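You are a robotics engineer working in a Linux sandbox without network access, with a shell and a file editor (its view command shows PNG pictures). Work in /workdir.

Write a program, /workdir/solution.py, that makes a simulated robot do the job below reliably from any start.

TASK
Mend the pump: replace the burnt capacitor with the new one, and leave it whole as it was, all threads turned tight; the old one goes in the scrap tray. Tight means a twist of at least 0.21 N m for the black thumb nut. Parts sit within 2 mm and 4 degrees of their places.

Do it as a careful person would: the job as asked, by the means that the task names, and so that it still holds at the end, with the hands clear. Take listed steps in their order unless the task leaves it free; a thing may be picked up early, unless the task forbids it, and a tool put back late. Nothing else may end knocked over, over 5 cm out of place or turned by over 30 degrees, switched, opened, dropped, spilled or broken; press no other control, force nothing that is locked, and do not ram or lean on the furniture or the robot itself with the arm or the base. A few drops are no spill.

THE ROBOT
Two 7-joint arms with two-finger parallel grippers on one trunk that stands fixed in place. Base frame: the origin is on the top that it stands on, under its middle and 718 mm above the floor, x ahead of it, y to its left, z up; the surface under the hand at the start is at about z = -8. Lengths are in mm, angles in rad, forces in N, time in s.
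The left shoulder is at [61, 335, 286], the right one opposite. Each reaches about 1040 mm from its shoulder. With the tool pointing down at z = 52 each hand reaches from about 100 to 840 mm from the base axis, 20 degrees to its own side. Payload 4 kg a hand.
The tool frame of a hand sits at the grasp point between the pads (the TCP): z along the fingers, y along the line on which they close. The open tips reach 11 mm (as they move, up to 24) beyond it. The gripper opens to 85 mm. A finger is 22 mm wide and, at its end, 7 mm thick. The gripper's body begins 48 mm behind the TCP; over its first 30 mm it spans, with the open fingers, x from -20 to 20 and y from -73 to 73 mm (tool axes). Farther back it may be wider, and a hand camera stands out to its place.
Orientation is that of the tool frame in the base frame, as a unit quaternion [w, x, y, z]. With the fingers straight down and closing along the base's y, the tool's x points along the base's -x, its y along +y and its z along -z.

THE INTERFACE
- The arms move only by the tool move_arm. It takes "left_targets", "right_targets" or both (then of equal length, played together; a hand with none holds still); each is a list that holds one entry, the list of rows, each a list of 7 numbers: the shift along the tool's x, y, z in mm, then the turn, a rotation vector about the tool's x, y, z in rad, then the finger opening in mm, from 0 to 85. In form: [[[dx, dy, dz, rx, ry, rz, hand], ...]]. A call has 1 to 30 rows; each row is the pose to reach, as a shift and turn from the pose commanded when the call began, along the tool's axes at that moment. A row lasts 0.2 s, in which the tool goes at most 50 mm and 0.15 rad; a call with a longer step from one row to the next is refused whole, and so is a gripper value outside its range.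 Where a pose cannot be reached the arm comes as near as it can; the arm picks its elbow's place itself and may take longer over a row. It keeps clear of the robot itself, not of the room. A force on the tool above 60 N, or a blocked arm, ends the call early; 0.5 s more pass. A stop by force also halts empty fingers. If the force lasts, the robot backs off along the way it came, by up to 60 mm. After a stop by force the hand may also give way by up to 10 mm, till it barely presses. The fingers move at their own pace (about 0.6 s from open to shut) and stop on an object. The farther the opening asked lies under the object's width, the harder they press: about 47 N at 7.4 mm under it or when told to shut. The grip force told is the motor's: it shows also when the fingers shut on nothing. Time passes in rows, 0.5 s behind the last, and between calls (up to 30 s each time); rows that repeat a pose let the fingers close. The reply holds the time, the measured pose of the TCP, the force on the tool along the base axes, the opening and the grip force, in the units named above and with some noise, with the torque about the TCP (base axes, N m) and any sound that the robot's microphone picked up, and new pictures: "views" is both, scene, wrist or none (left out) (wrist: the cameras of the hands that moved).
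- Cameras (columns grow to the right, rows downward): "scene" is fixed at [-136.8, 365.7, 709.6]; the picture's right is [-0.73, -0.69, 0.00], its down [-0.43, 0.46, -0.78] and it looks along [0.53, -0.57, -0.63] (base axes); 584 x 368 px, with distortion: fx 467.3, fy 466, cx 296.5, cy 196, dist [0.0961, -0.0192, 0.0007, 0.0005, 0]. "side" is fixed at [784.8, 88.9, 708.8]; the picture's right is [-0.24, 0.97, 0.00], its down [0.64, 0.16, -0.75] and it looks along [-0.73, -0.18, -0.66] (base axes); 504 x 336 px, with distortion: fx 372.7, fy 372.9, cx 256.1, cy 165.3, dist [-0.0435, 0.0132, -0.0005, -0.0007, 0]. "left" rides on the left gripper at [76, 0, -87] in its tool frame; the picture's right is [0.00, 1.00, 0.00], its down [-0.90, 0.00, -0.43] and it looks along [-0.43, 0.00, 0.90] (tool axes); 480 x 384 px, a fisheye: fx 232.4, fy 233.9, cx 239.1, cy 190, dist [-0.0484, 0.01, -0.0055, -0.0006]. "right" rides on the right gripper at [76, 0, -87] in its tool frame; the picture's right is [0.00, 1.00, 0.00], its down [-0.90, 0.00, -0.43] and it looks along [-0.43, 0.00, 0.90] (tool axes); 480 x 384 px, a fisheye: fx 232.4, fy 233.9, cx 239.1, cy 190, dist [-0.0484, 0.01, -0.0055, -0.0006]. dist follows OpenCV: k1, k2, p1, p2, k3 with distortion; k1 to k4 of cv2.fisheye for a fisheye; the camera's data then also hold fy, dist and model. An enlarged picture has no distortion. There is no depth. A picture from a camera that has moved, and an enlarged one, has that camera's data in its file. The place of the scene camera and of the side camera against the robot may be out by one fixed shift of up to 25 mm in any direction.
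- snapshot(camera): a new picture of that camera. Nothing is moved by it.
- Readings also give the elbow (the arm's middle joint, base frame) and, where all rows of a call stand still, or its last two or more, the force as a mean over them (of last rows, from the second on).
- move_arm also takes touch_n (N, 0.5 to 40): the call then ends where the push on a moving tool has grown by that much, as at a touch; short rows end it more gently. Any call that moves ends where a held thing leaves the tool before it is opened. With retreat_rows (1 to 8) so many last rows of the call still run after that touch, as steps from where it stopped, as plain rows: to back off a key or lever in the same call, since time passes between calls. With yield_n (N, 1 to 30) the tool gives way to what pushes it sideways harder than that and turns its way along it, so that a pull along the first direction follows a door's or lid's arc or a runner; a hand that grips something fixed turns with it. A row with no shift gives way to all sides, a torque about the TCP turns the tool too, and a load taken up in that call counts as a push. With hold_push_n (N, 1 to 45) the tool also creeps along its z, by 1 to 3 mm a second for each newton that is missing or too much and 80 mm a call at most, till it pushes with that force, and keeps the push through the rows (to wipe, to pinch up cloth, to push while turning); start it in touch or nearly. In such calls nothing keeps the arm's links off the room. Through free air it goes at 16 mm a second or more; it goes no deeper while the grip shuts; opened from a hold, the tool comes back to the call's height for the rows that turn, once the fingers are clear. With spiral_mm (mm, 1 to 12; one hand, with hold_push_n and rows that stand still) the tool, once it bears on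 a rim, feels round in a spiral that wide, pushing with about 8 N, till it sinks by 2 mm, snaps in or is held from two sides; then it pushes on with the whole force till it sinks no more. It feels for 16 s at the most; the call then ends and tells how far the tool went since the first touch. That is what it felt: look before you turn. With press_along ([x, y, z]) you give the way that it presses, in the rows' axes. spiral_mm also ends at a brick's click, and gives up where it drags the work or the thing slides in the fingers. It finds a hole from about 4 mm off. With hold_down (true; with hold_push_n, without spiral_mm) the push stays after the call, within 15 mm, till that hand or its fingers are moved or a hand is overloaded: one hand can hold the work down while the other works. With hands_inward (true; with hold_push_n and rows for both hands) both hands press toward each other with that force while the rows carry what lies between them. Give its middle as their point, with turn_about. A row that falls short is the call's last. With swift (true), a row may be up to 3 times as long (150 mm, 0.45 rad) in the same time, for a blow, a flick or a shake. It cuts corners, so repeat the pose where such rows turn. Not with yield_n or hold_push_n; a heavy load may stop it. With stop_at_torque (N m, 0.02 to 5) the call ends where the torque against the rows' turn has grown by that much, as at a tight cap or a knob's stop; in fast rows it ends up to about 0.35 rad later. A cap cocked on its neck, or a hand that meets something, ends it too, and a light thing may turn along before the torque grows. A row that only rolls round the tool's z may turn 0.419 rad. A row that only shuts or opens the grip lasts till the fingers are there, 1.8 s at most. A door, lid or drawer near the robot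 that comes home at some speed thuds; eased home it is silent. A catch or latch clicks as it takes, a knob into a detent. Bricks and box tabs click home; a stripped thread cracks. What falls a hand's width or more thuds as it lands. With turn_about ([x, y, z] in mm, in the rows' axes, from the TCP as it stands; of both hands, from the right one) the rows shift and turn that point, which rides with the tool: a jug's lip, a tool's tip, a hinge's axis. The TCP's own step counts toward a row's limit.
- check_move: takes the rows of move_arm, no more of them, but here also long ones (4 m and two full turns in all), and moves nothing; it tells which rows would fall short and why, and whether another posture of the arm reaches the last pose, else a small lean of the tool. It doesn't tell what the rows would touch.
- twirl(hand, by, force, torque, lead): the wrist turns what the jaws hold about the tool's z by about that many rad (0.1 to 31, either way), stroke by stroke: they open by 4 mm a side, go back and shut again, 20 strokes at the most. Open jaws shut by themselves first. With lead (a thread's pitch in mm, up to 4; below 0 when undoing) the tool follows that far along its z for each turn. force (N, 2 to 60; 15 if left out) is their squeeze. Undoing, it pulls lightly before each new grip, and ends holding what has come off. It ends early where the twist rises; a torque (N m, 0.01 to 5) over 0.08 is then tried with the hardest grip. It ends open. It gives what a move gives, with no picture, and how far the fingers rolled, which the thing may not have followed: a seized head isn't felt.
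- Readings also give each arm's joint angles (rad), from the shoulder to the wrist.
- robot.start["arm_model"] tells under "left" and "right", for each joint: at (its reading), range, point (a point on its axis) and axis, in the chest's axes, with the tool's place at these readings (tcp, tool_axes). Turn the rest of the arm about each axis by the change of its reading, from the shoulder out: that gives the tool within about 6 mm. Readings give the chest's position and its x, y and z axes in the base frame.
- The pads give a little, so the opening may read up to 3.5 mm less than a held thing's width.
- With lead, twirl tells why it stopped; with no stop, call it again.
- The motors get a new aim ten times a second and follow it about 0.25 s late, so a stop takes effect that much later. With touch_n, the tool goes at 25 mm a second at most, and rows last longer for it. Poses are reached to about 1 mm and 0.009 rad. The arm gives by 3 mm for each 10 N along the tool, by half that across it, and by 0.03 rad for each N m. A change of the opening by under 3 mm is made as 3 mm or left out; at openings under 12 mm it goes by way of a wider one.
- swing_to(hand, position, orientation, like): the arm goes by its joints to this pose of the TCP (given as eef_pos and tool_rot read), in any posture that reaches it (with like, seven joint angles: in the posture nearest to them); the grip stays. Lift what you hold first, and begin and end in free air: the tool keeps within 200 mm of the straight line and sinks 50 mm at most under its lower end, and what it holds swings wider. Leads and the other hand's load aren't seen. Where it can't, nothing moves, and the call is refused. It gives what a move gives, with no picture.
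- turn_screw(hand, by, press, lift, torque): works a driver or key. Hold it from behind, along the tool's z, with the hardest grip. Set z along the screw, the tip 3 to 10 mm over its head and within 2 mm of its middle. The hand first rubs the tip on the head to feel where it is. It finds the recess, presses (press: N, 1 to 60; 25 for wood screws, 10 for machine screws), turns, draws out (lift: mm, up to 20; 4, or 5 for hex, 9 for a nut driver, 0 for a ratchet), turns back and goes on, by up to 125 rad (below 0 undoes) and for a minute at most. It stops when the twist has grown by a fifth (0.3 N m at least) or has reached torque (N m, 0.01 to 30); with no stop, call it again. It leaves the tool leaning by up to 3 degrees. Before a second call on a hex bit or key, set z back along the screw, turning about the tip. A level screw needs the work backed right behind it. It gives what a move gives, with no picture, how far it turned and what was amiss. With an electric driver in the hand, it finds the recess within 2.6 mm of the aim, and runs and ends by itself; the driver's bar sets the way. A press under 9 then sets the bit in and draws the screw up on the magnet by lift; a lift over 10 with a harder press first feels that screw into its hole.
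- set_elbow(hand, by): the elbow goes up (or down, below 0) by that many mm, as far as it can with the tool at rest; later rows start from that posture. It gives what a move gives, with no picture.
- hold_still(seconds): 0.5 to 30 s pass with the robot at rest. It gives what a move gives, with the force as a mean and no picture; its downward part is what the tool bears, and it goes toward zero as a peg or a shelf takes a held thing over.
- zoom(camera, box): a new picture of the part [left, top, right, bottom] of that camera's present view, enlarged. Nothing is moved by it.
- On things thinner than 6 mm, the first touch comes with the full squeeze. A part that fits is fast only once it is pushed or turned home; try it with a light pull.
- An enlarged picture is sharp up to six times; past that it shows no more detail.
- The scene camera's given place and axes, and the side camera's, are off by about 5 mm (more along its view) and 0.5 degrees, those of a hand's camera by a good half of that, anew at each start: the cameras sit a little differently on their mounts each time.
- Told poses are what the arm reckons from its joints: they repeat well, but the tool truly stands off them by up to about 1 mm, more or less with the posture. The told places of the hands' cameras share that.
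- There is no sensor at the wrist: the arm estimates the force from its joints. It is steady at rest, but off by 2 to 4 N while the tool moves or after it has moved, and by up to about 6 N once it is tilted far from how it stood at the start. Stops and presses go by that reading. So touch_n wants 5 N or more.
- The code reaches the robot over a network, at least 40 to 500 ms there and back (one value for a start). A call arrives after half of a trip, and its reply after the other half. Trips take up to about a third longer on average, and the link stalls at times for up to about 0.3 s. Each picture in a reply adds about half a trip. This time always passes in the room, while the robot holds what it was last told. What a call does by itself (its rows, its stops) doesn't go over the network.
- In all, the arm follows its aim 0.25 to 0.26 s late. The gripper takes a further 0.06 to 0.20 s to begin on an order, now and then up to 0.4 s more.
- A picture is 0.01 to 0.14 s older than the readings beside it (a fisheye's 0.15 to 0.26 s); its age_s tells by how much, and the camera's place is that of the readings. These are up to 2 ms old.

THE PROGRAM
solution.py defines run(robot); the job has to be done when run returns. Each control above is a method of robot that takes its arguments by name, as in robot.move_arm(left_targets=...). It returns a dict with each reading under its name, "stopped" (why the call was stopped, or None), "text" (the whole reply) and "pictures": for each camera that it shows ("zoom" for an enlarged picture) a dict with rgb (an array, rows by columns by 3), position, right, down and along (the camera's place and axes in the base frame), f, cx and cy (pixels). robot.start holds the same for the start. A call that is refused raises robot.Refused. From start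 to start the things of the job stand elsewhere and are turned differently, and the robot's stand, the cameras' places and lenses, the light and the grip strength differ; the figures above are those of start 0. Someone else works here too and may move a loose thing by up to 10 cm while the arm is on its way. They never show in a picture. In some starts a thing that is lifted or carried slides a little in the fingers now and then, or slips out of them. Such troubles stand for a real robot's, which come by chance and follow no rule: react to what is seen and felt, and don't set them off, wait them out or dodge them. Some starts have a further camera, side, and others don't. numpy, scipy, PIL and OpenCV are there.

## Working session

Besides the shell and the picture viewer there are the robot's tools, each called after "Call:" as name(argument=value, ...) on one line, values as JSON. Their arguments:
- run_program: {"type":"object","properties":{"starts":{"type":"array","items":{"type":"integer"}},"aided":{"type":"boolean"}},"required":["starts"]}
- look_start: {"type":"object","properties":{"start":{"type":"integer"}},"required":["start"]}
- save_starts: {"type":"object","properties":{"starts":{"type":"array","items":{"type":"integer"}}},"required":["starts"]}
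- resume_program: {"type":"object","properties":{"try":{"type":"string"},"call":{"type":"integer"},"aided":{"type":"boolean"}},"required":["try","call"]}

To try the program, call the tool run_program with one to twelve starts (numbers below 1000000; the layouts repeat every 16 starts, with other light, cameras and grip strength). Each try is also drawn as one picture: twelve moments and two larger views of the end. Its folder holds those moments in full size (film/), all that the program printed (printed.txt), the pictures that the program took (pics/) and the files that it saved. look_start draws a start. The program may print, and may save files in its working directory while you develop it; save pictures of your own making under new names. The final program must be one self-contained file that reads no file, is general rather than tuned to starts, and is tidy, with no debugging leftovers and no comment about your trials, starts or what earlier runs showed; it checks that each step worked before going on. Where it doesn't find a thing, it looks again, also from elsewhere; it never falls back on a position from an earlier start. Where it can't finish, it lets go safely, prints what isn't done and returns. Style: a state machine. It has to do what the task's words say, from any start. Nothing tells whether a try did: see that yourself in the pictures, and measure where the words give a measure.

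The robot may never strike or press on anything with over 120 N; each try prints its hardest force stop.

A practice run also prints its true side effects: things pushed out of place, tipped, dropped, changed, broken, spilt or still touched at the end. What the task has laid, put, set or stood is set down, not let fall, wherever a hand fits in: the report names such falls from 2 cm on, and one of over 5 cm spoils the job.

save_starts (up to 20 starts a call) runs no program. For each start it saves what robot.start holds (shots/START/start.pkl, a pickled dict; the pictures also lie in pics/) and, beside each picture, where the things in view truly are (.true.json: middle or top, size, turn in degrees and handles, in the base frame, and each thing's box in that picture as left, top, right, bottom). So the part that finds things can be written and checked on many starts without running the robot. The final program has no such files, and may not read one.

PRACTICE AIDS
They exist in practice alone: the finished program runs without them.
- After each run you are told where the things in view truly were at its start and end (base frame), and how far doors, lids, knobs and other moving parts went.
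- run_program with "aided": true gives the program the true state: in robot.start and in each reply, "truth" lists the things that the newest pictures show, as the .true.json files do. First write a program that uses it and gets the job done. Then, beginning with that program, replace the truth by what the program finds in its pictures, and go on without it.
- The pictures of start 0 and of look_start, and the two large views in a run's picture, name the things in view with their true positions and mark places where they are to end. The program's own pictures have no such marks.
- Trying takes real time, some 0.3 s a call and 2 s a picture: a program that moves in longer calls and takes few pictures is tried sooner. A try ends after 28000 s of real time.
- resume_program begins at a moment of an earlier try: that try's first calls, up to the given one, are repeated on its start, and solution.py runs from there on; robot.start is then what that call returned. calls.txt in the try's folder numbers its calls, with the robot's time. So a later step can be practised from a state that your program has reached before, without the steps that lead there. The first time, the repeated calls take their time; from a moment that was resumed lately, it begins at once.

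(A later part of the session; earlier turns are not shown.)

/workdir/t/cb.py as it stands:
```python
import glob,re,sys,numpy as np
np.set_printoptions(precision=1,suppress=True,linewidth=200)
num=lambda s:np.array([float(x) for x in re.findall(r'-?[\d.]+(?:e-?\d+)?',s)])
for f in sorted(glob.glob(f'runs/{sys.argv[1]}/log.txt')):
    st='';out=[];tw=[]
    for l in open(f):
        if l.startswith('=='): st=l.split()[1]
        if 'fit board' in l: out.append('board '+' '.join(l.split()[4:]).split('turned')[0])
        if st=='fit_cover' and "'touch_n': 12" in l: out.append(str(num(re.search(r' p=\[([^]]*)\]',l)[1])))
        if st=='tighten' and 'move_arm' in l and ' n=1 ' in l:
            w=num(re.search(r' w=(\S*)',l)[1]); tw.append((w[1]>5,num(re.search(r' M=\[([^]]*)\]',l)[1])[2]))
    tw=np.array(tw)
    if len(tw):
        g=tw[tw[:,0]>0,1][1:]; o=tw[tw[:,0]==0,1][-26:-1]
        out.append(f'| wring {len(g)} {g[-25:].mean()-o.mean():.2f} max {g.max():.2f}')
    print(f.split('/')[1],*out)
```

```bash
cd /workdir; grep -c leant runs/052_*/log.txt; grep -n "leant" runs/052_*/log.txt | cut -c1-260; python3 t/cb.py '052_*'; cat t/mast.py; sed -n '/== scrap_old/,/== check_tray/p' runs/052_start204/log.txt | cut -c1-250 | head -70
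```

```text
runs/052_start175/log.txt:0
runs/052_start176/log.txt:0
runs/052_start177/log.txt:0
runs/052_start178/log.txt:0
runs/052_start183/log.txt:0
runs/052_start187/log.txt:0
runs/052_start188/log.txt:0
runs/052_start199/log.txt:0
runs/052_start203/log.txt:0
runs/052_start204/log.txt:0
runs/052_start212/log.txt:0
runs/052_start216/log.txt:0
052_start175 board 0.84 moved [-0.98 1.01 0.06]  board 0.96 moved [-0.1 0.67 0.08]  [261.6 -52.9 166.8] | wring 25 0.43 max 0.57
052_start176 board 0.90 moved [-0.51 -0.34 0.11]  board 0.93 moved [-0.26 0.67 0.09]  [282.7 -27.9 159.5] | wring 25 0.52 max 0.72
052_start177 board 0.91 moved [-1.09 0.56 0.1 ]  board 0.93 moved [0.12 0.49 0.08]  [222.1  53.4 161.6] | wring 25 0.52 max 0.84
052_start178 board 0.90 moved [0.07 0.09 0.1 ]  board 0.94 moved [-0.03 1.32 0.09]  board 0.94 moved [ 0.06 -0.19 0.1 ]  [293.3 -39.7 167.8] | wring 25 0.37 max 0.65
052_start183 board 0.66 moved [0.12 0.13 0.08]  board 0.84 moved [0.64 0.85 0.09]  [267.4 -18.4 174.1] [268.2 -18.5 168.9] | wring 45 0.35 max 0.74
052_start187 board 0.79 moved [-1. -0.06 0.08]  board 0.89 moved [-0.98 0.44 0.09]  [ 181.9 -150.3  173.4] | wring 25 0.52 max 0.93
052_start188 board 0.81 moved [-0.29 -0.68 0.07]  board 0.87 moved [-0.17 -0.46 0.07]  [205.3 -63.8 172.4] | wring 35 0.35 max 0.64
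052_start199 board 0.81 moved [-0.25 1.28 0.08]  board 0.93 moved [-0.02 0.19 0.08]  [268.8 -18.8 168.9] | wring 39 0.37 max 0.85
052_start203 board 0.83 moved [-1.62 -0.17 0.06]  board 0.95 moved [-0.39 0.1 0.08]  [ 181.5 -150.7  173.2] | wring 25 0.59 max 0.77
052_start204 board 0.86 moved [ 0.42 -0.45 0.05]  board 0.97 moved [-0.34 0.77 0.02]  [205.2 -63.1 171.2] | wring 25 0.57 max 0.80
052_start212 board 0.82 moved [ 0.75 -0.29 0.1 ]  board 0.74 moved [ 0.21 -0.42 0.07]  [201.4 366.6 177.7] | wring 25 0.52 max 0.76
052_start216 board 0.87 moved [0.22 0.62 0.05]  board 0.88 moved [-0.06 -0.43 0.06]  [131.1   5.2 180. ] | wring 25 0.39 max 0.58
import sys; sys.path.insert(0,'/workdir')
from fake2 import *
import re
r,job=make(0); arms={a.name:a for a in job.rig.arms}
rows=[]
for f in sorted(glob.glob('runs/04[2-7]_*/log.txt')+glob.glob('runs/05*/log.txt')):
    state=''
    Q={'left':[], 'right':[]}
    for l in open(f):
        if l.startswith('=='): state=l.split()[1]
        m=re.match(r'\s+#(\d+) (\w+) (left|right) .* q=\[([^]]*)\]',l)
        if m: Q[m[3]].append((m[1],state,[float(x) for x in m[4].split(',')]))
    for h,L in Q.items():
        if not L: continue
        q=np.array([x[2] for x in L]); ch=arms[h].chain
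        c,rad,n=ch.balls(q,40)
        d=np.min([s.distance(c[:,n:n+14])-rad[n:n+14] for s in MAST],axis=(0,2))
        i=d.argmin()
        T=ch.forward(q[i])[0][0]; p=ch.solve(T)[0]; c2=ch.balls(p,40)[0]
        d2=np.min([s.distance(c2[:,n:n+14])-rad[n:n+14] for s in MAST])
        rows.append((d[i],f.split('/')[1],h,L[i][0],L[i][1],q[i],d2))
rows.sort(key=lambda r:r[0])
print(len(rows))
for r in rows[:25]: print('%.0f'%r[0],*r[1:6],'planned %.0f'%r[6])
print()
cases=[('left',[1.79, 0.96, 0.44, 1.64, 0.96, 0.38, -1.99]),('left',[1.79, 0.99, 0.47, 1.56, 0.74, 0.44, -1.84]),('left',[1.8, 0.99, 0.49, 1.56, 0.69, 0.44, -1.8]),('left',[1.79, 1.06, 0.61, 1.47, 0.4, 0.28, -1.38]),('left',[1.77, 1.04, 0.57, 1.46, 0.4, 0.29, -1.35])]+[(r[2],r[5]) for r in rows[:16]]
for h,q in cases:
    ch=arms[h].chain; q=np.array(q); c,rad,n=ch.balls(q,40); c=c[0]
    D=np.array([s.distance(c[n-8:n+14])-rad[n-8:n+14] for s in MAST]); s,k=np.unravel_index(D.argmin(),D.shape)
    T,p,ax=ch.forward(q)
    o=arms[h].other; oc,orad,_=o.chain.balls(o.resting,85)
    G=np.linalg.norm(c[:n+14,None]-oc[0],axis=-1)-rad[:n+14,None]-orad; a,b=np.unravel_index(G.argmin(),G.shape)
    print(h,'%.0f'%D.min(),'solid',s,'ball',k-8,c[n-8+k].round(),'wrist',p[0,5].round(),'other arm %.0f'%G.min(),a-n,b-len(orad))
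== scrap_old #162 t=425.7 main=left size=0.981 table=0.0 cpu=31
  #163 move_arm left n=8  t=428.1 p=[252.2, -136.9, 232.9] q=[1.06, 0.54, -0.2, 1.39, 0.1, 1.23, 0.31] F=[-0.5, 0.4, 0.2] M=[-0.06, -0.05, 0.14] w=29.2/40.7 
  #164 move_arm left n=8  t=430.5 p=[298.0, -217.1, 144.7] q=[1.08, 0.83, -0.17, 1.14, 0.14, 1.19, 0.33] F=[0.5, -0.4, 1.0] M=[0.0, 0.05, 0.15] w=29.2/40.4 
  picture v165_scrap_old_zl
  #166 move_arm left n=7  t=433.1 p=[329.5, -215.7, 105.8] q=[1.51, 0.86, 0.31, 1.36, 0.31, 0.88, -0.65] F=[1.2, 0.2, -1.3] M=[-0.1, 0.19, 0.0] w=29.2/40.7 
  #167 move_arm left n=6  t=435.6 p=[279.1, -278.7, 93.0] q=[1.82, 0.92, 0.51, 1.56, 0.64, 0.48, -1.69] F=[1.9, 0.5, 0.3] M=[0.17, 0.23, -0.2] w=29.2/40.9 
  #168 move_arm left n=8 {'touch_n': 10.0} t=438.0 p=[280.5, -280.3, 56.2] q=[1.8, 0.98, 0.48, 1.56, 0.73, 0.44, -1.81] F=[1.2, -0.7, 0.8] M=[0.16, 0.09, 0.0] w=29.2/41.0 
  #169 move_arm left n=15 {'touch_n': 7.0} t=439.7 p=[280.7, -280.6, 53.7] q=[1.8, 0.99, 0.48, 1.55, 0.72, 0.45, -1.82] F=[1.7, -0.9, 1.7] M=[0.21, 0.09, 0.01] w=29.2/41.1 stops so far: 1 | stopped in row 6 (left hand): the arm was blocked (arm near 
!! TROUBLE scrap_old the left arm stopped short: stopped in row 6 (left hand): the arm was blocked (arm near the robot's body); the commanded pose is now the measured one ['scrap_old', 'lower', 'feel']
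   place tray [ 299.28 -287.13   -5.  ] x [-0.61  0.79  0.  ] z [0. 0. 1.]
scrap_old: the left arm stopped short: stopped in row 6 (left hand): the arm was blocked (arm near the robot's body); the commanded pose is now the measured one
== recover #169 t=439.7 main=left size=0.981 table=0.0 cpu=32
  #170 move_arm left n=6  t=441.7 p=[280.9, -280.0, 78.8] q=[1.79, 0.94, 0.46, 1.55, 0.71, 0.49, -1.77] F=[0.9, -0.1, -1.9] M=[-0.02, -0.24, -0.09] w=29.2/41.3 stops so far: 1
  #171 move_arm left n=6  t=443.6 p=[280.8, -280.0, 103.7] q=[1.78, 0.89, 0.44, 1.55, 0.7, 0.54, -1.72] F=[0.3, -0.3, -2.4] M=[-0.11, -0.23, -0.12] w=29.2/41.1 stops so far: 1
  #172 move_arm left n=4  t=445.1 p=[300.6, -280.3, 103.7] q=[1.74, 0.89, 0.44, 1.54, 0.7, 0.52, -1.7] F=[-0.4, -0.4, 0.1] M=[-0.12, -0.06, 0.03] w=29.2/40.7 stops so far: 1
  picture v173_recover_zl
    fit old 1 found 0.72 moved [-0.04  0.09  0.92] turned [-0.23 -0.78  0.  ]
    fit old 1 found 0.41 moved [ 9.71 -0.43  0.43] turned [ 0.43 -5.93  0.26]
    fit old 1 found 0.72 moved [7.61 0.08 1.53] turned [ -0.28 -10.48  -0.03]
    fit old 1 found 0.72 moved [-7.73  0.07  1.69] turned [-0.15  8.9   0.03]
    fit old 1 found 0.72 moved [-21.76   0.08   6.7 ] turned [-0.02 27.74  0.08]
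    fit old 1 found 0.69 moved [ 7.87 -0.03 -7.45] turned [-0.14 -1.06  0.  ]
    fit old 1 found 0.74 moved [-0.05 -0.    0.1 ] turned [ 0.01 -0.05 -0.  ]
== scrap_old #173 t=445.1 main=left size=0.981 table=0.0 cpu=37
  #174 swing_to left n=0  t=452.6 p=[301.0, -281.4, 104.0] q=[1.49, 0.86, 0.01, 1.52, 1.12, 0.73, -1.96] F=[1.4, 0.5, -0.6] M=[0.07, 0.08, -0.15] w=29.2/40.5 stops so far: 1
  #175 move_arm left n=9  t=455.1 p=[229.7, -286.6, 145.6] q=[1.15, 0.96, -0.4, 0.9, 0.33, 1.33, -1.47] F=[1.4, 1.7, -1.4] M=[-0.12, 0.3, -0.07] w=29.2/41.0 stops so far: 1
  picture v176_scrap_old_zl
  #177 move_arm left n=12  t=459.3 p=[215.8, -236.4, 285.4] q=[1.14, 0.74, -0.41, 0.89, 0.27, 1.55, -1.62] F=[-0.1, -0.1, -0.9] M=[-0.09, -0.04, 0.04] w=29.2/40.7 stops so far: 1
  #178 move_arm left n=12  t=462.4 p=[193.0, -157.9, 411.3] q=[1.12, 0.52, -0.38, 0.86, 0.19, 1.79, -1.75] F=[0.4, -1.9, -0.2] M=[0.24, -0.07, 0.0] w=28.9/40.6 stops so far: 1
  #179 move_arm left n=12  t=465.5 p=[308.8, -216.5, 247.2] q=[1.31, 0.7, -0.21, 1.21, 0.73, 1.3, -1.91] F=[2.0, 1.9, 0.5] M=[-0.3, 0.38, -0.16] w=28.9/40.5 stops so far: 1
  #180 move_arm left n=10  t=468.4 p=[279.0, -279.3, 94.2] q=[1.45, 0.88, -0.13, 1.53, 1.22, 0.81, -2.04] F=[1.2, -2.2, -0.2] M=[0.26, 0.12, 0.07] w=28.9/41.3 stops so far: 1
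  #181 move_arm left n=8 {'touch_n': 10.0} t=470.7 p=[280.3, -279.4, 58.5] q=[1.46, 0.94, -0.09, 1.54, 1.27, 0.76, -2.13] F=[0.9, -1.1, 0.6] M=[0.1, 0.09, 0.13] w=28.9/40.9 stops so far: 1
  #182 move_arm left n=16 {'touch_n': 7.0} t=473.5 p=[279.0, -280.3, 54.1] q=[1.48, 0.95, -0.08, 1.54, 1.28, 0.76, -2.15] F=[1.0, -0.4, -0.2] M=[0.08, -0.05, -0.03] w=28.9/41.0 stops so far: 1 | stopped in row 11 (left hand): the force on the tool ch
  #183 move_arm left n=1  t=474.8 p=[279.9, -279.9, 54.1] q=[1.47, 0.95, -0.09, 1.54, 1.28, 0.76, -2.14] F=[1.0, -0.4, -0.2] M=[0.01, -0.01, -0.07] w=41.6/0.0 stops so far: 1
  #184 move_arm left n=2  t=475.9 p=[280.2, -279.7, 102.9] q=[1.44, 0.86, -0.13, 1.53, 1.2, 0.81, -2.01] F=[0.2, -0.9, -1.1] M=[0.07, -0.23, 0.01] w=41.6/0.1 stops so far: 1
   place old [ 313.1  -294.03   14.23] x [ 0.68 -0.27  0.69] z [-0.64  0.26  0.73]
   place tray [ 298.44 -287.08   -5.  ] x [-0.61  0.79  0.  ] z [0. 0. 1.]
== check_tray #184 t=475.9 main=left size=0.981 table=0.0 cpu=38
```

```bash
cd /workdir && cat dev.py | head -120; grep -n "^==\|TROUBLE" runs/052_start177/log.txt | cut -c1-200
```

```text
# ---- development only
import pickle, time, os, builtins as _b
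np.set_printoptions(precision=2, suppress=True, linewidth=220)
_log = open('log.txt', 'w')
def print(*a, **k):
    _b.print(*a, file=_log, **k); _log.flush()
TRUTH = {}; DEV = {'job': None, 'state': '', 'n': 0, 'pic': 0}
def _note(r):
    t = r.get('truth')
    if t:
        for a in (t['things'] if isinstance(t, dict) else t):
            if 'centre' in a: TRUTH[a['name']] = a
_call = Rig.call
def _logged(self, control, **k):
    try:
        r = _call(self, control, **k)
    except Exception as e:
        print('  REFUSED', control, e); raise
    _note(r); DEV['n'] += 1
    h = k.get('hand') or ('left' if 'left_targets' in k else 'right' if 'right_targets' in k else None)
    R = self.readings
    opts = {a: round(b, 2) if isinstance(b, float) else b for a, b in k.items() if 'targets' not in a and a not in ('hand', 'position', 'orientation', 'like')}
    if h and control != 'check_move':
        n = len(k.get(h + '_targets', [[]])[0])
        extra = [l for l in r['text'].split('\n') if not (l.strip().startswith(('left_', 'right_', 'chest', 'clock')) or 'joints allow' in l)]
        print(f"  #{DEV['n']} {control} {h} n={n} {opts or ''} t={R['clock']} p={R[h+'_eef_pos']} q={np.round(R[h+'_joint angles'],2).tolist()} F={R[h+'_wrist_force']} M={R[h+'_moment']} w={R[h+'_grip_width']}/{R[h+'_finger_force']} {' | '.join(extra)}")
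    elif control == 'check_move':
        print(f"  #{DEV['n']} check_move {h}", r['text'].replace('\n', ' | '))
    return r
Rig.call = _logged
def keep(name, v, **more):
    cv2.imwrite(name + '.png', v.rgb[:, :, ::-1])
    d = {k: x for k, x in v.__dict__.items() if k in ('tool', 'told', 'focal', 'centre', 'bend')}
    a = v.eye.arm; j = DEV['job']
    d.update(hand=a.name, correction=v.eye.correction.copy(), mount=v.eye.mount, width=a.width, joints=a.joints, holds=a.holds, grasp=a.grasp,
             other_tool=a.other.pose, other_joints=a.other.joints, other_width=a.other.width, other_holds=a.other.holds, other_grasp=a.other.grasp,
             table=a.rig.table, truth=dict(TRUTH), **more)
    if j: d.update(size=j.size, places=dict(j.places))
    pickle.dump(d, open(name + '.pkl', 'wb'))
    return v
def _kept(f, kind):
    def g(self, *a, **k):
        v = f(self, *a, **k); name = f"v{DEV['n']:03d}_{DEV['state']}_{kind}{self.arm.name[0]}"
        print('  picture', name)
        return keep(name, v)
    return g
Eye.zoom = _kept(Eye.zoom, 'z'); Eye.look = _kept(Eye.look, 'f')
_fb = fit_blades
def fit_blades(views, T, size):
    r = _fb(views, T, size); print('    blades %.2f' % r[1], 'roll %.0f' % math.degrees(turn_vector((inverse(T) @ r[0])[:3, :3])[2]))
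    return r
def save_job(job, state):
    d = dict(size=job.size, places=job.places, footprints=job.rig.footprints, table=job.rig.table, solids={k: [(s.to_own, s.half) for s in v] for k, v in job.rig.solids.items()},
             main=job.main.name, state=state, more={k: getattr(job, k) for k in ('fitted', 'done', 'failures', 'misses')}, arms=[(a.opening, a.holds, a.grasp, a.held_width, a.load, a.aim, a.eye.correction) for a in job.rig.arms])
    pickle.dump(d, open(f"job{DEV['n']:03d}_{state}.pk", 'wb'))
def load_job(robot):
    import base64, zlib
    st, d = pickle.loads(zlib.decompress(base64.b64decode(SAVED)))
    class R:
        start = st
        def __getattr__(self, k): return getattr(robot, k)
    job = DEV['job'] = Job(R()); rig = job.rig
    rig.readings.update(robot.start); rig.call('hold_still', seconds=0.5)
    job.size, job.places, job.rig.footprints, rig.table = d['size'], d['places'], d['footprints'], d['table']
    rig.solids = {k: [Solid(inverse(a), *h) for a, h in v] for k, v in d['solids'].items()}
    job.main, job.helper = rig.arms if d['main'] == 'left' else rig.arms[::-1]
    for a, v in zip(rig.arms, d['arms']):
        a.opening, a.holds, a.grasp, a.held_width, a.load, a.aim, a.eye.correction = v
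    for k, v in d.get('more', {}).items(): setattr(job, k, v)
    DEV['resume'] = d['state']
    return job
1:== survey #0 t=0.0 main=left size=1.000 table=0.0 cpu=1
38:== measure #27 t=55.1 main=left size=1.000 table=-5.0 cpu=6
87:== unscrew #70 t=129.2 main=right size=0.944 table=-5.5 cpu=9
134:== park_nut #103 t=340.5 main=right size=0.944 table=-5.5 cpu=17
143:== take_cover #110 t=364.5 main=right size=0.944 table=-5.5 cpu=18
166:== park_cover #121 t=379.0 main=right size=0.944 table=-5.5 cpu=22
174:== pull_old #127 t=397.5 main=right size=0.944 table=-5.5 cpu=24
200:== scrap_old #148 t=441.3 main=right size=0.944 table=-5.5 cpu=28
213:== check_tray #158 t=461.6 main=right size=0.944 table=-5.5 cpu=28
222:== pick_new #165 t=477.1 main=right size=0.944 table=-5.5 cpu=29
238:!! TROUBLE pick_new the new is not where it was ['pick_new', 'pick', 'see']
241:== recover #172 t=498.7 main=right size=0.944 table=-5.5 cpu=36
251:== pick_new #176 t=509.4 main=right size=0.944 table=-5.5 cpu=40
278:== relay_new #186 t=531.6 main=right size=0.944 table=-5.5 cpu=53
288:== pick_new #194 t=558.5 main=right size=0.944 table=-5.5 cpu=57
323:== hand_over #212 t=601.8 main=right size=0.944 table=-5.5 cpu=71
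348:== check_blades #226 t=638.4 main=right size=0.944 table=-5.5 cpu=80
363:== plug_in #232 t=644.1 main=right size=0.944 table=-5.5 cpu=98
380:!! TROUBLE plug_in the new capacitor has rolled in the fingers ['plug_in']
384:== recover #240 t=679.6 main=right size=0.944 table=-5.5 cpu=105
393:== check_blades #241 t=679.6 main=right size=0.944 table=-5.5 cpu=110
411:== plug_in #250 t=715.8 main=right size=0.944 table=-5.5 cpu=137
443:== press_home #270 t=773.2 main=right size=0.944 table=-5.5 cpu=143
444:== take_cover #270 t=773.2 main=right size=0.944 table=-5.5 cpu=143
470:== fit_cover #283 t=789.0 main=right size=0.944 table=-5.5 cpu=148
490:== take_nut #294 t=815.4 main=right size=0.944 table=-5.5 cpu=152
501:== start_nut #301 t=830.0 main=right size=0.944 table=-5.5 cpu=156
528:== tighten #315 t=864.1 main=right size=0.944 table=-5.5 cpu=164
624:== finish #404 t=1210.1 main=right size=0.944 table=-5.5 cpu=165
```

```bash
cd /workdir && grep -l set_elbow *.py t/*.py src_*/* 2>/dev/null; grep -h "set_elbow" runs/*/log.txt runs/*/printed.txt 2>/dev/null | cut -c1-330 | head -20; grep -n "place pump\|^==" runs/052_start177/log.txt | cut -c1-140
```

```text
fake.py
  #12 set_elbow right n=0 {'by': 24.14} t=26.9 p=[299.7, -519.8, 420.5] q=[-0.13, -0.04, 0.52, 1.53, 0.02, 1.64, 1.85] F=[-0.4, 1.9, -0.2] M=[-0.21, -0.03, -0.06] w=85.2/0.0 
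  #15 set_elbow left n=0 {'by': 22.2} t=32.3 p=[300.3, 519.8, 420.3] q=[0.87, -0.23, 1.25, 1.54, 0.22, 1.67, 1.6] F=[0.0, 0.3, -0.2] M=[-0.04, 0.0, 0.02] w=85.2/0.1 
  #48 set_elbow left n=0 {'by': 28.25} t=94.0 p=[242.3, 61.9, 241.4] q=[1.29, 0.11, 0.36, 1.97, -0.04, 1.06, -0.75] F=[-1.0, 0.4, -0.4] M=[-0.19, -0.06, -0.1] w=85.2/0.0 
  #69 set_elbow left n=0 {'by': 25.69} t=371.1 p=[182.5, -68.8, 212.0] q=[1.46, 0.35, 0.26, 1.75, -0.1, 1.04, -2.32] F=[-0.9, 0.9, -1.1] M=[-0.09, 0.16, -0.03] w=28.0/43.8 
  #12 set_elbow right n=0 {'by': 38.88} t=20.4 p=[299.9, -520.2, 419.8] q=[0.86, -0.23, 1.25, 1.54, 0.22, 1.67, 1.6] F=[1.3, 0.0, -0.1] M=[0.36, 0.22, -0.05] w=85.3/0.0 
  #19 set_elbow right n=0 {'by': 55.09} t=31.0 p=[254.7, -37.2, 234.2] q=[3.06, -0.54, 1.66, 1.93, 0.58, 1.21, 1.77] F=[1.0, -1.8, -0.2] M=[0.26, -0.03, 0.1] w=85.3/0.1 right hand out of reach, approached as far as the arm can: row 1
  #22 set_elbow right n=0 {'by': 21.12} t=34.3 p=[253.9, -34.6, 332.4] q=[3.02, -0.26, 1.81, 1.69, 0.26, 1.4, 1.34] F=[-0.3, 0.6, -0.2] M=[-0.06, 0.0, -0.09] w=85.3/0.0 
  #25 set_elbow right n=0 {'by': 70.93} t=38.9 p=[255.3, -38.1, 233.9] q=[3.06, -0.61, 1.59, 1.93, 0.65, 1.26, 0.09] F=[1.6, 0.8, 2.0] M=[-0.09, 0.22, -0.11] w=85.3/0.1 right hand out of reach, approached as far as the arm can: row 1
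  #28 set_elbow right n=0 {'by': 98.92} t=42.5 p=[281.6, -42.8, 241.2] q=[3.05, -0.53, 2.1, 1.75, 0.09, 1.26, 0.33] F=[1.4, 1.4, -2.5] M=[-0.25, 0.18, -0.02] w=85.3/0.1 right hand out of reach, approached as far as the arm can: row 1
  #35 set_elbow right n=0 {'by': 50.11} t=55.4 p=[403.0, -281.5, 341.8] q=[2.63, -0.12, 2.51, 1.64, 0.03, 1.44, -1.59] F=[-0.2, 0.1, 1.0] M=[-0.07, 0.1, -0.05] w=85.3/0.1 
  #38 set_elbow left n=0 {'by': 28.9} t=62.6 p=[429.4, 252.8, 344.7] q=[2.41, -0.28, 1.98, 1.59, 0.26, 1.45, 1.82] F=[3.0, 0.2, 1.0] M=[-0.12, 0.35, -0.04] w=85.3/0.2 
  #44 set_elbow left n=0 {'by': 47.85} t=71.8 p=[292.8, 7.0, 247.5] q=[3.04, -0.45, 1.97, 1.82, 0.24, 1.08, 0.71] F=[1.7, -1.3, 0.3] M=[0.21, 0.29, 0.19] w=85.3/0.0 left hand out of reach, approached as far as the arm can: row 1
  #46 set_elbow left n=0 {'by': 25.68} t=75.7 p=[271.1, -11.9, 242.6] q=[3.0, -0.39, 2.06, 1.92, -0.04, 0.91, -0.27] F=[2.5, -1.3, -0.4] M=[0.3, 0.5, -0.11] w=85.3/0.1 left hand out of reach, approached as far as the arm can: row 1
  #14 set_elbow right n=0 {'by': 21.95} t=26.7 p=[300.7, -519.8, 420.0] q=[0.87, -0.22, 1.26, 1.54, 0.22, 1.67, 1.6] F=[0.9, -1.6, 0.1] M=[0.31, 0.23, 0.1] w=85.1/0.1 
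  #17 set_elbow right n=0 {'by': 29.8} t=33.4 p=[427.0, -247.1, 324.0] q=[2.87, -0.17, 2.62, 1.64, 0.09, 1.35, 2.11] F=[0.7, -0.5, -1.3] M=[-0.04, 0.2, -0.19] w=85.1/0.0 
  #27 set_elbow right n=0 {'by': 48.07} t=52.0 p=[427.0, -310.6, 360.1] q=[2.69, -0.14, 2.66, 1.56, 0.03, 1.47, 1.04] F=[-0.9, -0.2, -0.3] M=[-0.11, -0.12, -0.04] w=85.1/0.1 
  #60 set_elbow left n=0 {'by': 48.08} t=270.0 p=[373.5, -177.1, 305.1] q=[1.14, 0.74, 0.34, 0.79, -0.22, 1.64, -2.84] F=[0.3, -0.1, 0.2] M=[0.08, 0.05, -0.11] w=27.2/46.7 
  #15 set_elbow left n=0 {'by': 23.87} t=32.5 p=[300.1, 520.3, 419.7] q=[0.82, -0.21, 1.24, 1.54, 0.2, 1.66, 1.63] F=[-2.4, 0.3, -0.2] M=[0.13, -0.29, -0.22] w=85.1/0.1 
  #45 set_elbow left n=0 {'by': 19.89} t=74.4 p=[138.5, -82.0, 235.2] q=[1.52, 0.33, 0.19, 1.7, -0.07, 1.11, 0.86] F=[-2.2, -0.6, 0.1] M=[-0.03, -0.26, -0.07] w=85.1/0.1 
  #52 set_elbow left n=0 {'by': 17.5} t=82.5 p=[138.9, -81.2, 233.1] q=[1.53, 0.34, 0.21, 1.7, -0.08, 1.11, -0.71] F=[-1.0, -0.4, 0.7] M=[0.05, -0.27, -0.12] w=85.1/0.1 
1:== survey #0 t=0.0 main=left size=1.000 table=0.0 cpu=1
29:   place pump [228.44  32.59 155.08] x [ 0.1  -0.99  0.  ] z [0. 0. 1.]
38:== measure #27 t=55.1 main=left size=1.000 table=-5.0 cpu=6
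82:   place pump [223.97  30.66 167.35] x [ 0.09 -1.    0.  ] z [0. 0. 1.]
87:== unscrew #70 t=129.2 main=right size=0.944 table=-5.5 cpu=9
129:   place pump [224.19  30.26 167.46] x [ 0.09 -1.   -0.  ] z [ 0. -0.  1.]
134:== park_nut #103 t=340.5 main=right size=0.944 table=-5.5 cpu=17
143:== take_cover #110 t=364.5 main=right size=0.944 table=-5.5 cpu=18
162:   place pump [224.95  30.23 168.02] x [ 0.09 -1.   -0.  ] z [-0. -0.  1.]
166:== park_cover #121 t=379.0 main=right size=0.944 table=-5.5 cpu=22
174:== pull_old #127 t=397.5 main=right size=0.944 table=-5.5 cpu=24
197:   place pump [223.87  30.79 168.12] x [ 0.09 -1.   -0.  ] z [-0. -0.  1.]
200:== scrap_old #148 t=441.3 main=right size=0.944 table=-5.5 cpu=28
213:== check_tray #158 t=461.6 main=right size=0.944 table=-5.5 cpu=28
222:== pick_new #165 t=477.1 main=right size=0.944 table=-5.5 cpu=29
241:== recover #172 t=498.7 main=right size=0.944 table=-5.5 cpu=36
251:== pick_new #176 t=509.4 main=right size=0.944 table=-5.5 cpu=40
278:== relay_new #186 t=531.6 main=right size=0.944 table=-5.5 cpu=53
288:== pick_new #194 t=558.5 main=right size=0.944 table=-5.5 cpu=57
323:== hand_over #212 t=601.8 main=right size=0.944 table=-5.5 cpu=71
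348:== check_blades #226 t=638.4 main=right size=0.944 table=-5.5 cpu=80
363:== plug_in #232 t=644.1 main=right size=0.944 table=-5.5 cpu=98
381:   place pump [224.51  30.57 168.15] x [ 0.09 -1.   -0.  ] z [-0. -0.  1.]
384:== recover #240 t=679.6 main=right size=0.944 table=-5.5 cpu=105
393:== check_blades #241 t=679.6 main=right size=0.944 table=-5.5 cpu=110
411:== plug_in #250 t=715.8 main=right size=0.944 table=-5.5 cpu=137
440:   place pump [224.18  30.69 168.17] x [ 0.09 -1.   -0.  ] z [-0. -0.  1.]
443:== press_home #270 t=773.2 main=right size=0.944 table=-5.5 cpu=143
444:== take_cover #270 t=773.2 main=right size=0.944 table=-5.5 cpu=143
466:   place pump [224.3   31.18 168.25] x [ 0.09 -1.   -0.  ] z [-0. -0.  1.]
470:== fit_cover #283 t=789.0 main=right size=0.944 table=-5.5 cpu=148
490:== take_nut #294 t=815.4 main=right size=0.944 table=-5.5 cpu=152
501:== start_nut #301 t=830.0 main=right size=0.944 table=-5.5 cpu=156
523:   place pump [223.46  30.7  168.07] x [ 0.09 -1.    0.  ] z [0. 0. 1.]
528:== tighten #315 t=864.1 main=right size=0.944 table=-5.5 cpu=164
619:   place pump [222.28  30.53 167.7 ] x [-0.02 -1.    0.  ] z [0. 0. 1.]
624:== finish #404 t=1210.1 main=right size=0.944 table=-5.5 cpu=165
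```

```bash
cd /workdir && sed -n '501,560p' runs/052_start177/log.txt | cut -c1-330
```

```text
== start_nut #301 t=830.0 main=right size=0.944 table=-5.5 cpu=156
  #302 move_arm right n=7  t=832.3 p=[136.2, 131.5, 161.9] q=[1.04, 0.59, -0.56, 1.64, 0.36, 1.01, 1.13] F=[-1.6, 0.7, 2.1] M=[-0.09, -0.14, 0.02] w=27.3/48.7 
  #303 move_arm right n=9  t=834.7 p=[249.9, 83.8, 242.8] q=[0.65, 0.51, -0.75, 1.54, 0.36, 1.23, 2.03] F=[-0.7, 0.1, 1.0] M=[-0.21, 0.08, 0.11] w=27.3/48.9 
  #304 swing_to right n=0  t=837.3 p=[250.4, 83.6, 243.2] q=[1.09, 0.4, -0.06, 1.56, 0.02, 1.18, 2.34] F=[-2.2, 1.5, 2.5] M=[-0.38, -0.29, -0.03] w=27.3/48.6 
  picture v305_start_nut_zr
  #306 move_arm right n=3  t=838.9 p=[224.4, 29.8, 234.3] q=[1.07, 0.28, -0.09, 1.77, 0.02, 1.09, 2.34] F=[-1.2, 0.0, 2.5] M=[-0.13, -0.15, 0.17] w=27.3/48.7 
  picture v307_start_nut_zr
    fit nut 1 found 0.68 moved [ 0.2  -0.72  0.15] turned [ 0.68 -0.03  0.36]
    fit nut 1 found 0.66 moved [ 8.84 -0.69  2.2 ] turned [  7.82 -27.37   0.6 ]
    fit nut 1 found 0.67 moved [ 3.23 -0.71  0.37] turned [ 3.11 -9.33  0.45]
    fit nut 1 found 0.68 moved [-2.82 -0.71  0.46] turned [-1.8   9.28  0.22]
    fit nut 1 found 0.37 moved [-7.41 -1.91  1.82] turned [ 5.22 25.67 24.25]
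    fit nut 1 found 0.66 moved [ -0.    -0.66 -11.57] turned [0.57 0.14 0.42]
    fit nut 1 found 0.68 moved [-0.04 -0.02  0.02] turned [0.03 0.12 0.01]
  #308 move_arm right n=2  t=847.1 p=[224.4, 30.3, 206.9] q=[1.06, 0.32, -0.09, 1.83, 0.02, 0.99, 2.33] F=[-2.1, -1.0, 2.7] M=[0.03, -0.31, 0.22] w=27.3/49.1 
  #309 move_arm right n=20 {'touch_n': 6} t=850.7 p=[224.8, 30.5, 199.5] q=[1.06, 0.33, -0.09, 1.84, 0.02, 0.97, 2.33] F=[-2.1, -0.9, 2.4] M=[0.05, -0.31, 0.17] w=27.3/48.8 stopped in row 15 (right hand): the force on the tool changed by as much as was asked; the commanded pose now lies on the row's line, as far along as the too
  #310 move_arm right n=30 {'hold_push_n': 6.0} t=857.6 p=[224.1, 31.0, 198.9] q=[1.65, 0.38, 0.68, 1.84, -0.27, 1.02, -1.57] F=[1.3, -3.1, 8.3] M=[-0.01, -0.23, 0.18] w=26.9/48.8 
  #311 move_arm right n=5  t=859.3 p=[224.1, 31.0, 198.9] q=[1.65, 0.38, 0.68, 1.85, -0.27, 1.02, -1.57] F=[1.8, -1.2, -0.2] M=[0.12, -0.33, 0.13] w=26.9/49.2 
  #312 move_arm right n=3  t=860.5 p=[224.1, 31.0, 198.9] q=[1.65, 0.38, 0.68, 1.85, -0.27, 1.02, -1.57] F=[0.7, -3.7, 8.7] M=[0.13, -0.34, 0.12] w=26.9/48.7 
  #313 move_arm right n=1  t=862.2 p=[224.0, 31.0, 198.9] q=[1.65, 0.37, 0.68, 1.85, -0.27, 1.02, -1.57] F=[-1.4, -0.1, 2.0] M=[-0.1, -0.23, 0.18] w=43.7/0.1 
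  #314 move_arm right n=1  t=863.0 p=[223.3, 31.3, 196.2] q=[1.65, 0.37, 0.68, 1.86, -0.28, 1.0, -1.57] F=[-1.9, -0.9, 2.8] M=[0.01, -0.29, 0.2] w=43.7/0.1 
  #315 move_arm right n=2  t=864.1 p=[224.7, 30.1, 198.9] q=[1.64, 0.37, 0.68, 1.86, -0.27, 1.01, -1.56] F=[-2.7, -0.9, 2.6] M=[-0.03, -0.42, 0.08] w=43.7/0.1 
   place pump [223.46  30.7  168.07] x [ 0.09 -1.    0.  ] z [0. 0. 1.]
   place stud [223.46  30.7  168.07] x [ 0.09 -1.    0.  ] z [0. 0. 1.]
   place cover [223.46  30.7  168.07] x [ 0.09 -1.    0.  ] z [0. 0. 1.]
   place nut [224.55  30.42 172.62] x [ 0.57 -0.82  0.  ] z [-0.01 -0.    1.  ]
   place new [219.84  70.28 113.48] x [ 0.09 -1.    0.  ] z [0. 0. 1.]
== tighten #315 t=864.1 main=right size=0.944 table=-5.5 cpu=164
  #316 twirl right n=0 {'by': 2.62, 'force': 25.0, 'lead': 1.0, 'torque': 0.42} t=881.5 p=[224.4, 31.0, 198.1] q=[1.58, 0.36, 0.59, 1.85, -0.24, 1.0, -2.13] F=[-1.7, -1.1, 2.1] M=[0.06, -0.19, 0.05] w=40.6/0.1 fingers rolled: 2.618 | strokes: 3
  #317 move_arm right n=5  t=883.2 p=[225.8, 29.0, 198.3] q=[1.48, 0.34, 0.46, 1.85, -0.18, 0.99, -1.66] F=[-1.8, -0.3, 2.1] M=[0.0, -0.06, 0.04] w=40.6/0.1 
  #318 twirl right n=0 {'by': 2.62, 'force': 25.0, 'lead': 1.0, 'torque': 0.42} t=900.6 p=[224.5, 30.6, 197.7] q=[1.45, 0.34, 0.42, 1.84, -0.16, 1.0, -2.2] F=[-1.1, 0.9, 0.8] M=[-0.06, -0.13, 0.0] w=40.6/0.1 fingers rolled: 2.618 | strokes: 3
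  #319 move_arm right n=5  t=902.3 p=[225.6, 29.1, 197.9] q=[1.36, 0.33, 0.29, 1.84, -0.12, 0.98, -1.72] F=[-1.0, 0.3, 1.9] M=[-0.14, -0.1, 0.12] w=40.6/0.0 
  #320 twirl right n=0 {'by': 2.62, 'force': 25.0, 'lead': 1.0, 'torque': 0.42} t=920.6 p=[224.4, 29.9, 198.0] q=[1.44, 0.34, 0.4, 1.84, -0.16, 1.0, -2.21] F=[0.0, 2.7, 1.5] M=[-0.47, 0.02, 0.11] w=41.3/0.1 fingers rolled: 2.618 | strokes: 3
  #321 move_arm right n=5  t=922.3 p=[225.7, 29.9, 197.7] q=[1.35, 0.33, 0.28, 1.85, -0.1, 0.98, -1.74] F=[-1.3, 0.9, 1.5] M=[-0.24, -0.15, 0.02] w=41.3/0.0 
  #322 twirl right n=0 {'by': 2.62, 'force': 25.0, 'lead': 1.0, 'torque': 0.42} t=940.4 p=[224.7, 29.9, 197.2] q=[1.44, 0.34, 0.4, 1.85, -0.15, 0.99, -2.21] F=[-0.9, -0.7, 1.2] M=[0.12, -0.07, 0.08] w=41.7/0.1 fingers rolled: 2.618 | strokes: 3
  #323 move_arm right n=5  t=942.0 p=[225.6, 30.3, 197.9] q=[1.35, 0.33, 0.28, 1.85, -0.11, 0.97, -1.73] F=[-1.7, 0.0, 0.4] M=[0.01, -0.22, 0.21] w=41.7/0.0 
  #324 twirl right n=0 {'by': 2.62, 'force': 25.0, 'lead': 1.0, 'torque': 0.42} t=960.2 p=[224.3, 30.5, 197.6] q=[1.45, 0.34, 0.4, 1.85, -0.15, 0.99, -2.22] F=[0.0, 0.1, 2.9] M=[-0.07, 0.04, 0.03] w=41.0/0.1 fingers rolled: 2.618 | strokes: 3
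  #325 move_arm right n=5  t=961.8 p=[226.6, 29.4, 197.3] q=[1.35, 0.33, 0.28, 1.85, -0.1, 0.97, -1.73] F=[1.5, 0.6, 1.5] M=[-0.18, 0.3, 0.13] w=41.0/0.1 
  #326 twirl right n=0 {'by': 2.62, 'force': 25.0, 'lead': 1.0, 'torque': 0.42} t=979.9 p=[224.3, 30.6, 197.1] q=[1.45, 0.34, 0.4, 1.85, -0.15, 0.99, -2.21] F=[-0.9, 0.3, 0.3] M=[-0.13, -0.06, 0.14] w=40.6/0.1 fingers rolled: 2.618 | strokes: 3
  #327 move_arm right n=4  t=981.3 p=[226.4, 29.3, 196.9] q=[1.35, 0.33, 0.28, 1.85, -0.1, 0.97, -1.74] F=[-0.6, -0.5, 2.1] M=[0.04, -0.07, 0.09] w=40.6/0.1 
  #328 twirl right n=0 {'by': 2.62, 'force': 25.0, 'lead': 1.0, 'torque': 0.42} t=999.7 p=[224.7, 29.8, 196.8] q=[1.45, 0.34, 0.4, 1.85, -0.16, 0.98, -2.21] F=[-1.5, 2.0, 3.6] M=[-0.2, -0.17, 0.16] w=40.6/0.0 fingers rolled: 2.618 | strokes: 3
  #329 move_arm right n=5  t=1001.4 p=[225.5, 29.6, 196.3] q=[1.35, 0.33, 0.28, 1.85, -0.11, 0.98, -1.73] F=[-2.4, 1.2, 2.5] M=[-0.24, -0.24, 0.17] w=40.6/0.0 
  #330 twirl right n=0 {'by': 2.62, 'force': 25.0, 'lead': 1.0, 'torque': 0.42} t=1019.6 p=[224.7, 30.1, 196.2] q=[1.43, 0.34, 0.39, 1.85, -0.15, 0.98, -2.21] F=[-0.2, -0.1, 1.0] M=[-0.01, 0.02, 0.06] w=40.6/0.1 fingers rolled: 2.618 | strokes: 3
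  #331 move_arm right n=5  t=1021.3 p=[225.8, 30.0, 196.2] q=[1.34, 0.34, 0.26, 1.85, -0.1, 0.98, -1.73] F=[0.1, 0.2, 1.2] M=[-0.07, 0.07, -0.05] w=40.6/0.1 
  #332 twirl right n=0 {'by': 2.62, 'force': 25.0, 'lead': 1.0, 'torque': 0.42} t=1039.3 p=[224.7, 30.4, 196.2] q=[1.44, 0.34, 0.4, 1.85, -0.16, 0.98, -2.2] F=[-2.1, -1.0, 1.8] M=[0.06, -0.25, 0.09] w=41.3/0.0 fingers rolled: 2.618 | strokes: 3
  #333 move_arm right n=5  t=1041.0 p=[226.5, 29.3, 195.8] q=[1.35, 0.34, 0.28, 1.85, -0.1, 0.98, -1.74] F=[0.2, 0.0, 1.3] M=[-0.04, 0.05, -0.04] w=41.3/0.0 
  #334 twirl right n=0 {'by': 2.62, 'force': 25.0, 'lead': 1.0, 'torque': 0.42} t=1059.0 p=[224.8, 30.5, 195.2] q=[1.43, 0.35, 0.38, 1.84, -0.15, 0.99, -2.22] F=[-1.0, -0.5, 2.1] M=[0.04, -0.12, 0.15] w=41.7/0.1 fingers rolled: 2.618 | strokes: 3
  #335 move_arm right n=5  t=1060.7 p=[225.8, 30.0, 195.7] q=[1.33, 0.33, 0.26, 1.85, -0.1, 0.97, -1.74] F=[-2.1, 0.8, 2.3] M=[-0.14, -0.24, 0.08] w=41.7/0.1 
  #336 twirl right n=0 {'by': 2.62, 'force': 25.0, 'lead': 1.0, 'torque': 0.42} t=1079.1 p=[224.7, 29.9, 195.4] q=[1.44, 0.34, 0.39, 1.86, -0.16, 0.96, -2.2] F=[-0.9, 1.1, 1.6] M=[-0.16, -0.13, 0.17] w=40.6/0.0 fingers rolled: 2.618 | strokes: 3
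  #337 move_arm right n=5  t=1080.7 p=[225.1, 29.4, 195.3] q=[1.35, 0.34, 0.27, 1.85, -0.1, 0.97, -1.74] F=[-0.7, -1.2, 2.3] M=[0.19, -0.11, 0.13] w=40.6/0.1 
  #338 twirl right n=0 {'by': 2.62, 'force': 25.0, 'lead': 1.0, 'torque': 0.42} t=1098.8 p=[224.7, 30.3, 195.2] q=[1.44, 0.35, 0.39, 1.85, -0.16, 0.98, -2.2] F=[-1.2, 1.1, 0.9] M=[-0.1, -0.11, 0.08] w=40.2/0.2 fingers rolled: 2.618 | strokes: 3
  #339 move_arm right n=4  t=1100.2 p=[227.0, 29.7, 195.0] q=[1.35, 0.34, 0.28, 1.85, -0.1, 0.97, -1.74] F=[-1.2, 0.3, 1.0] M=[-0.14, -0.18, 0.11] w=40.2/0.0 
  #340 twirl right n=0 {'by': 2.62, 'force': 25.0, 'lead': 1.0, 'torque': 0.42} t=1118.0 p=[224.8, 30.1, 194.5] q=[1.45, 0.35, 0.4, 1.85, -0.16, 0.98, -2.22] F=[-0.7, -1.2, 2.6] M=[0.2, -0.09, 0.02] w=40.6/0.1 fingers rolled: 2.618 | strokes: 3
  #341 move_arm right n=5  t=1119.6 p=[225.7, 29.6, 194.3] q=[1.35, 0.33, 0.28, 1.86, -0.11, 0.96, -1.73] F=[-0.5, 0.0, 1.8] M=[0.0, -0.06, 0.04] w=40.6/0.0 
  #342 twirl right n=0 {'by': 2.62, 'force': 25.0, 'lead': 1.0, 'torque': 0.42} t=1139.1 p=[225.0, 30.9, 194.2] q=[1.65, 0.38, 0.69, 1.86, -0.28, 1.0, -2.94] F=[-1.9, -1.0, 2.7] M=[0.07, -0.29, 0.13] w=40.6/0.1 fingers rolled: 1.78 | strokes: 3 | stopped: the twist at the wrist rose to the torque asked for
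  #343 move_arm right n=1  t=1139.9 p=[224.9, 30.9, 194.1] q=[1.66, 0.38, 0.69, 1.86, -0.28, 1.0, -2.96] F=[-2.4, -1.3, 2.5] M=[0.08, -0.38, 0.1] w=40.6/0.0 
  #344 move_arm right n=1  t=1140.8 p=[224.9, 31.0, 194.1] q=[1.66, 0.38, 0.7, 1.86, -0.29, 1.0, -2.97] F=[-2.1, -1.5, 2.7] M=[0.13, -0.31, 0.15] w=40.6/0.0 
  #345 move_arm right n=1  t=1141.7 p=[225.1, 30.8, 194.1] q=[1.68, 0.39, 0.73, 1.86, -0.3, 1.0, -2.97] F=[-1.0, -1.0, 3.4] M=[0.09, -0.15, 0.15] w=40.6/0.0 
  #346 move_arm right n=1  t=1142.5 p=[225.2, 30.7, 194.0] q=[1.71, 0.4, 0.78, 1.86, -0.32, 1.01, -2.97] F=[-0.6, -0.9, 1.6] M=[0.13, -0.09, 0.13] w=40.6/0.0 
  #347 move_arm right n=1  t=1143.4 p=[224.9, 30.8, 193.9] q=[1.74, 0.41, 0.82, 1.86, -0.34, 1.02, -2.97] F=[-2.3, 0.1, 1.3] M=[-0.01, -0.33, 0.14] w=40.6/0.1 
```

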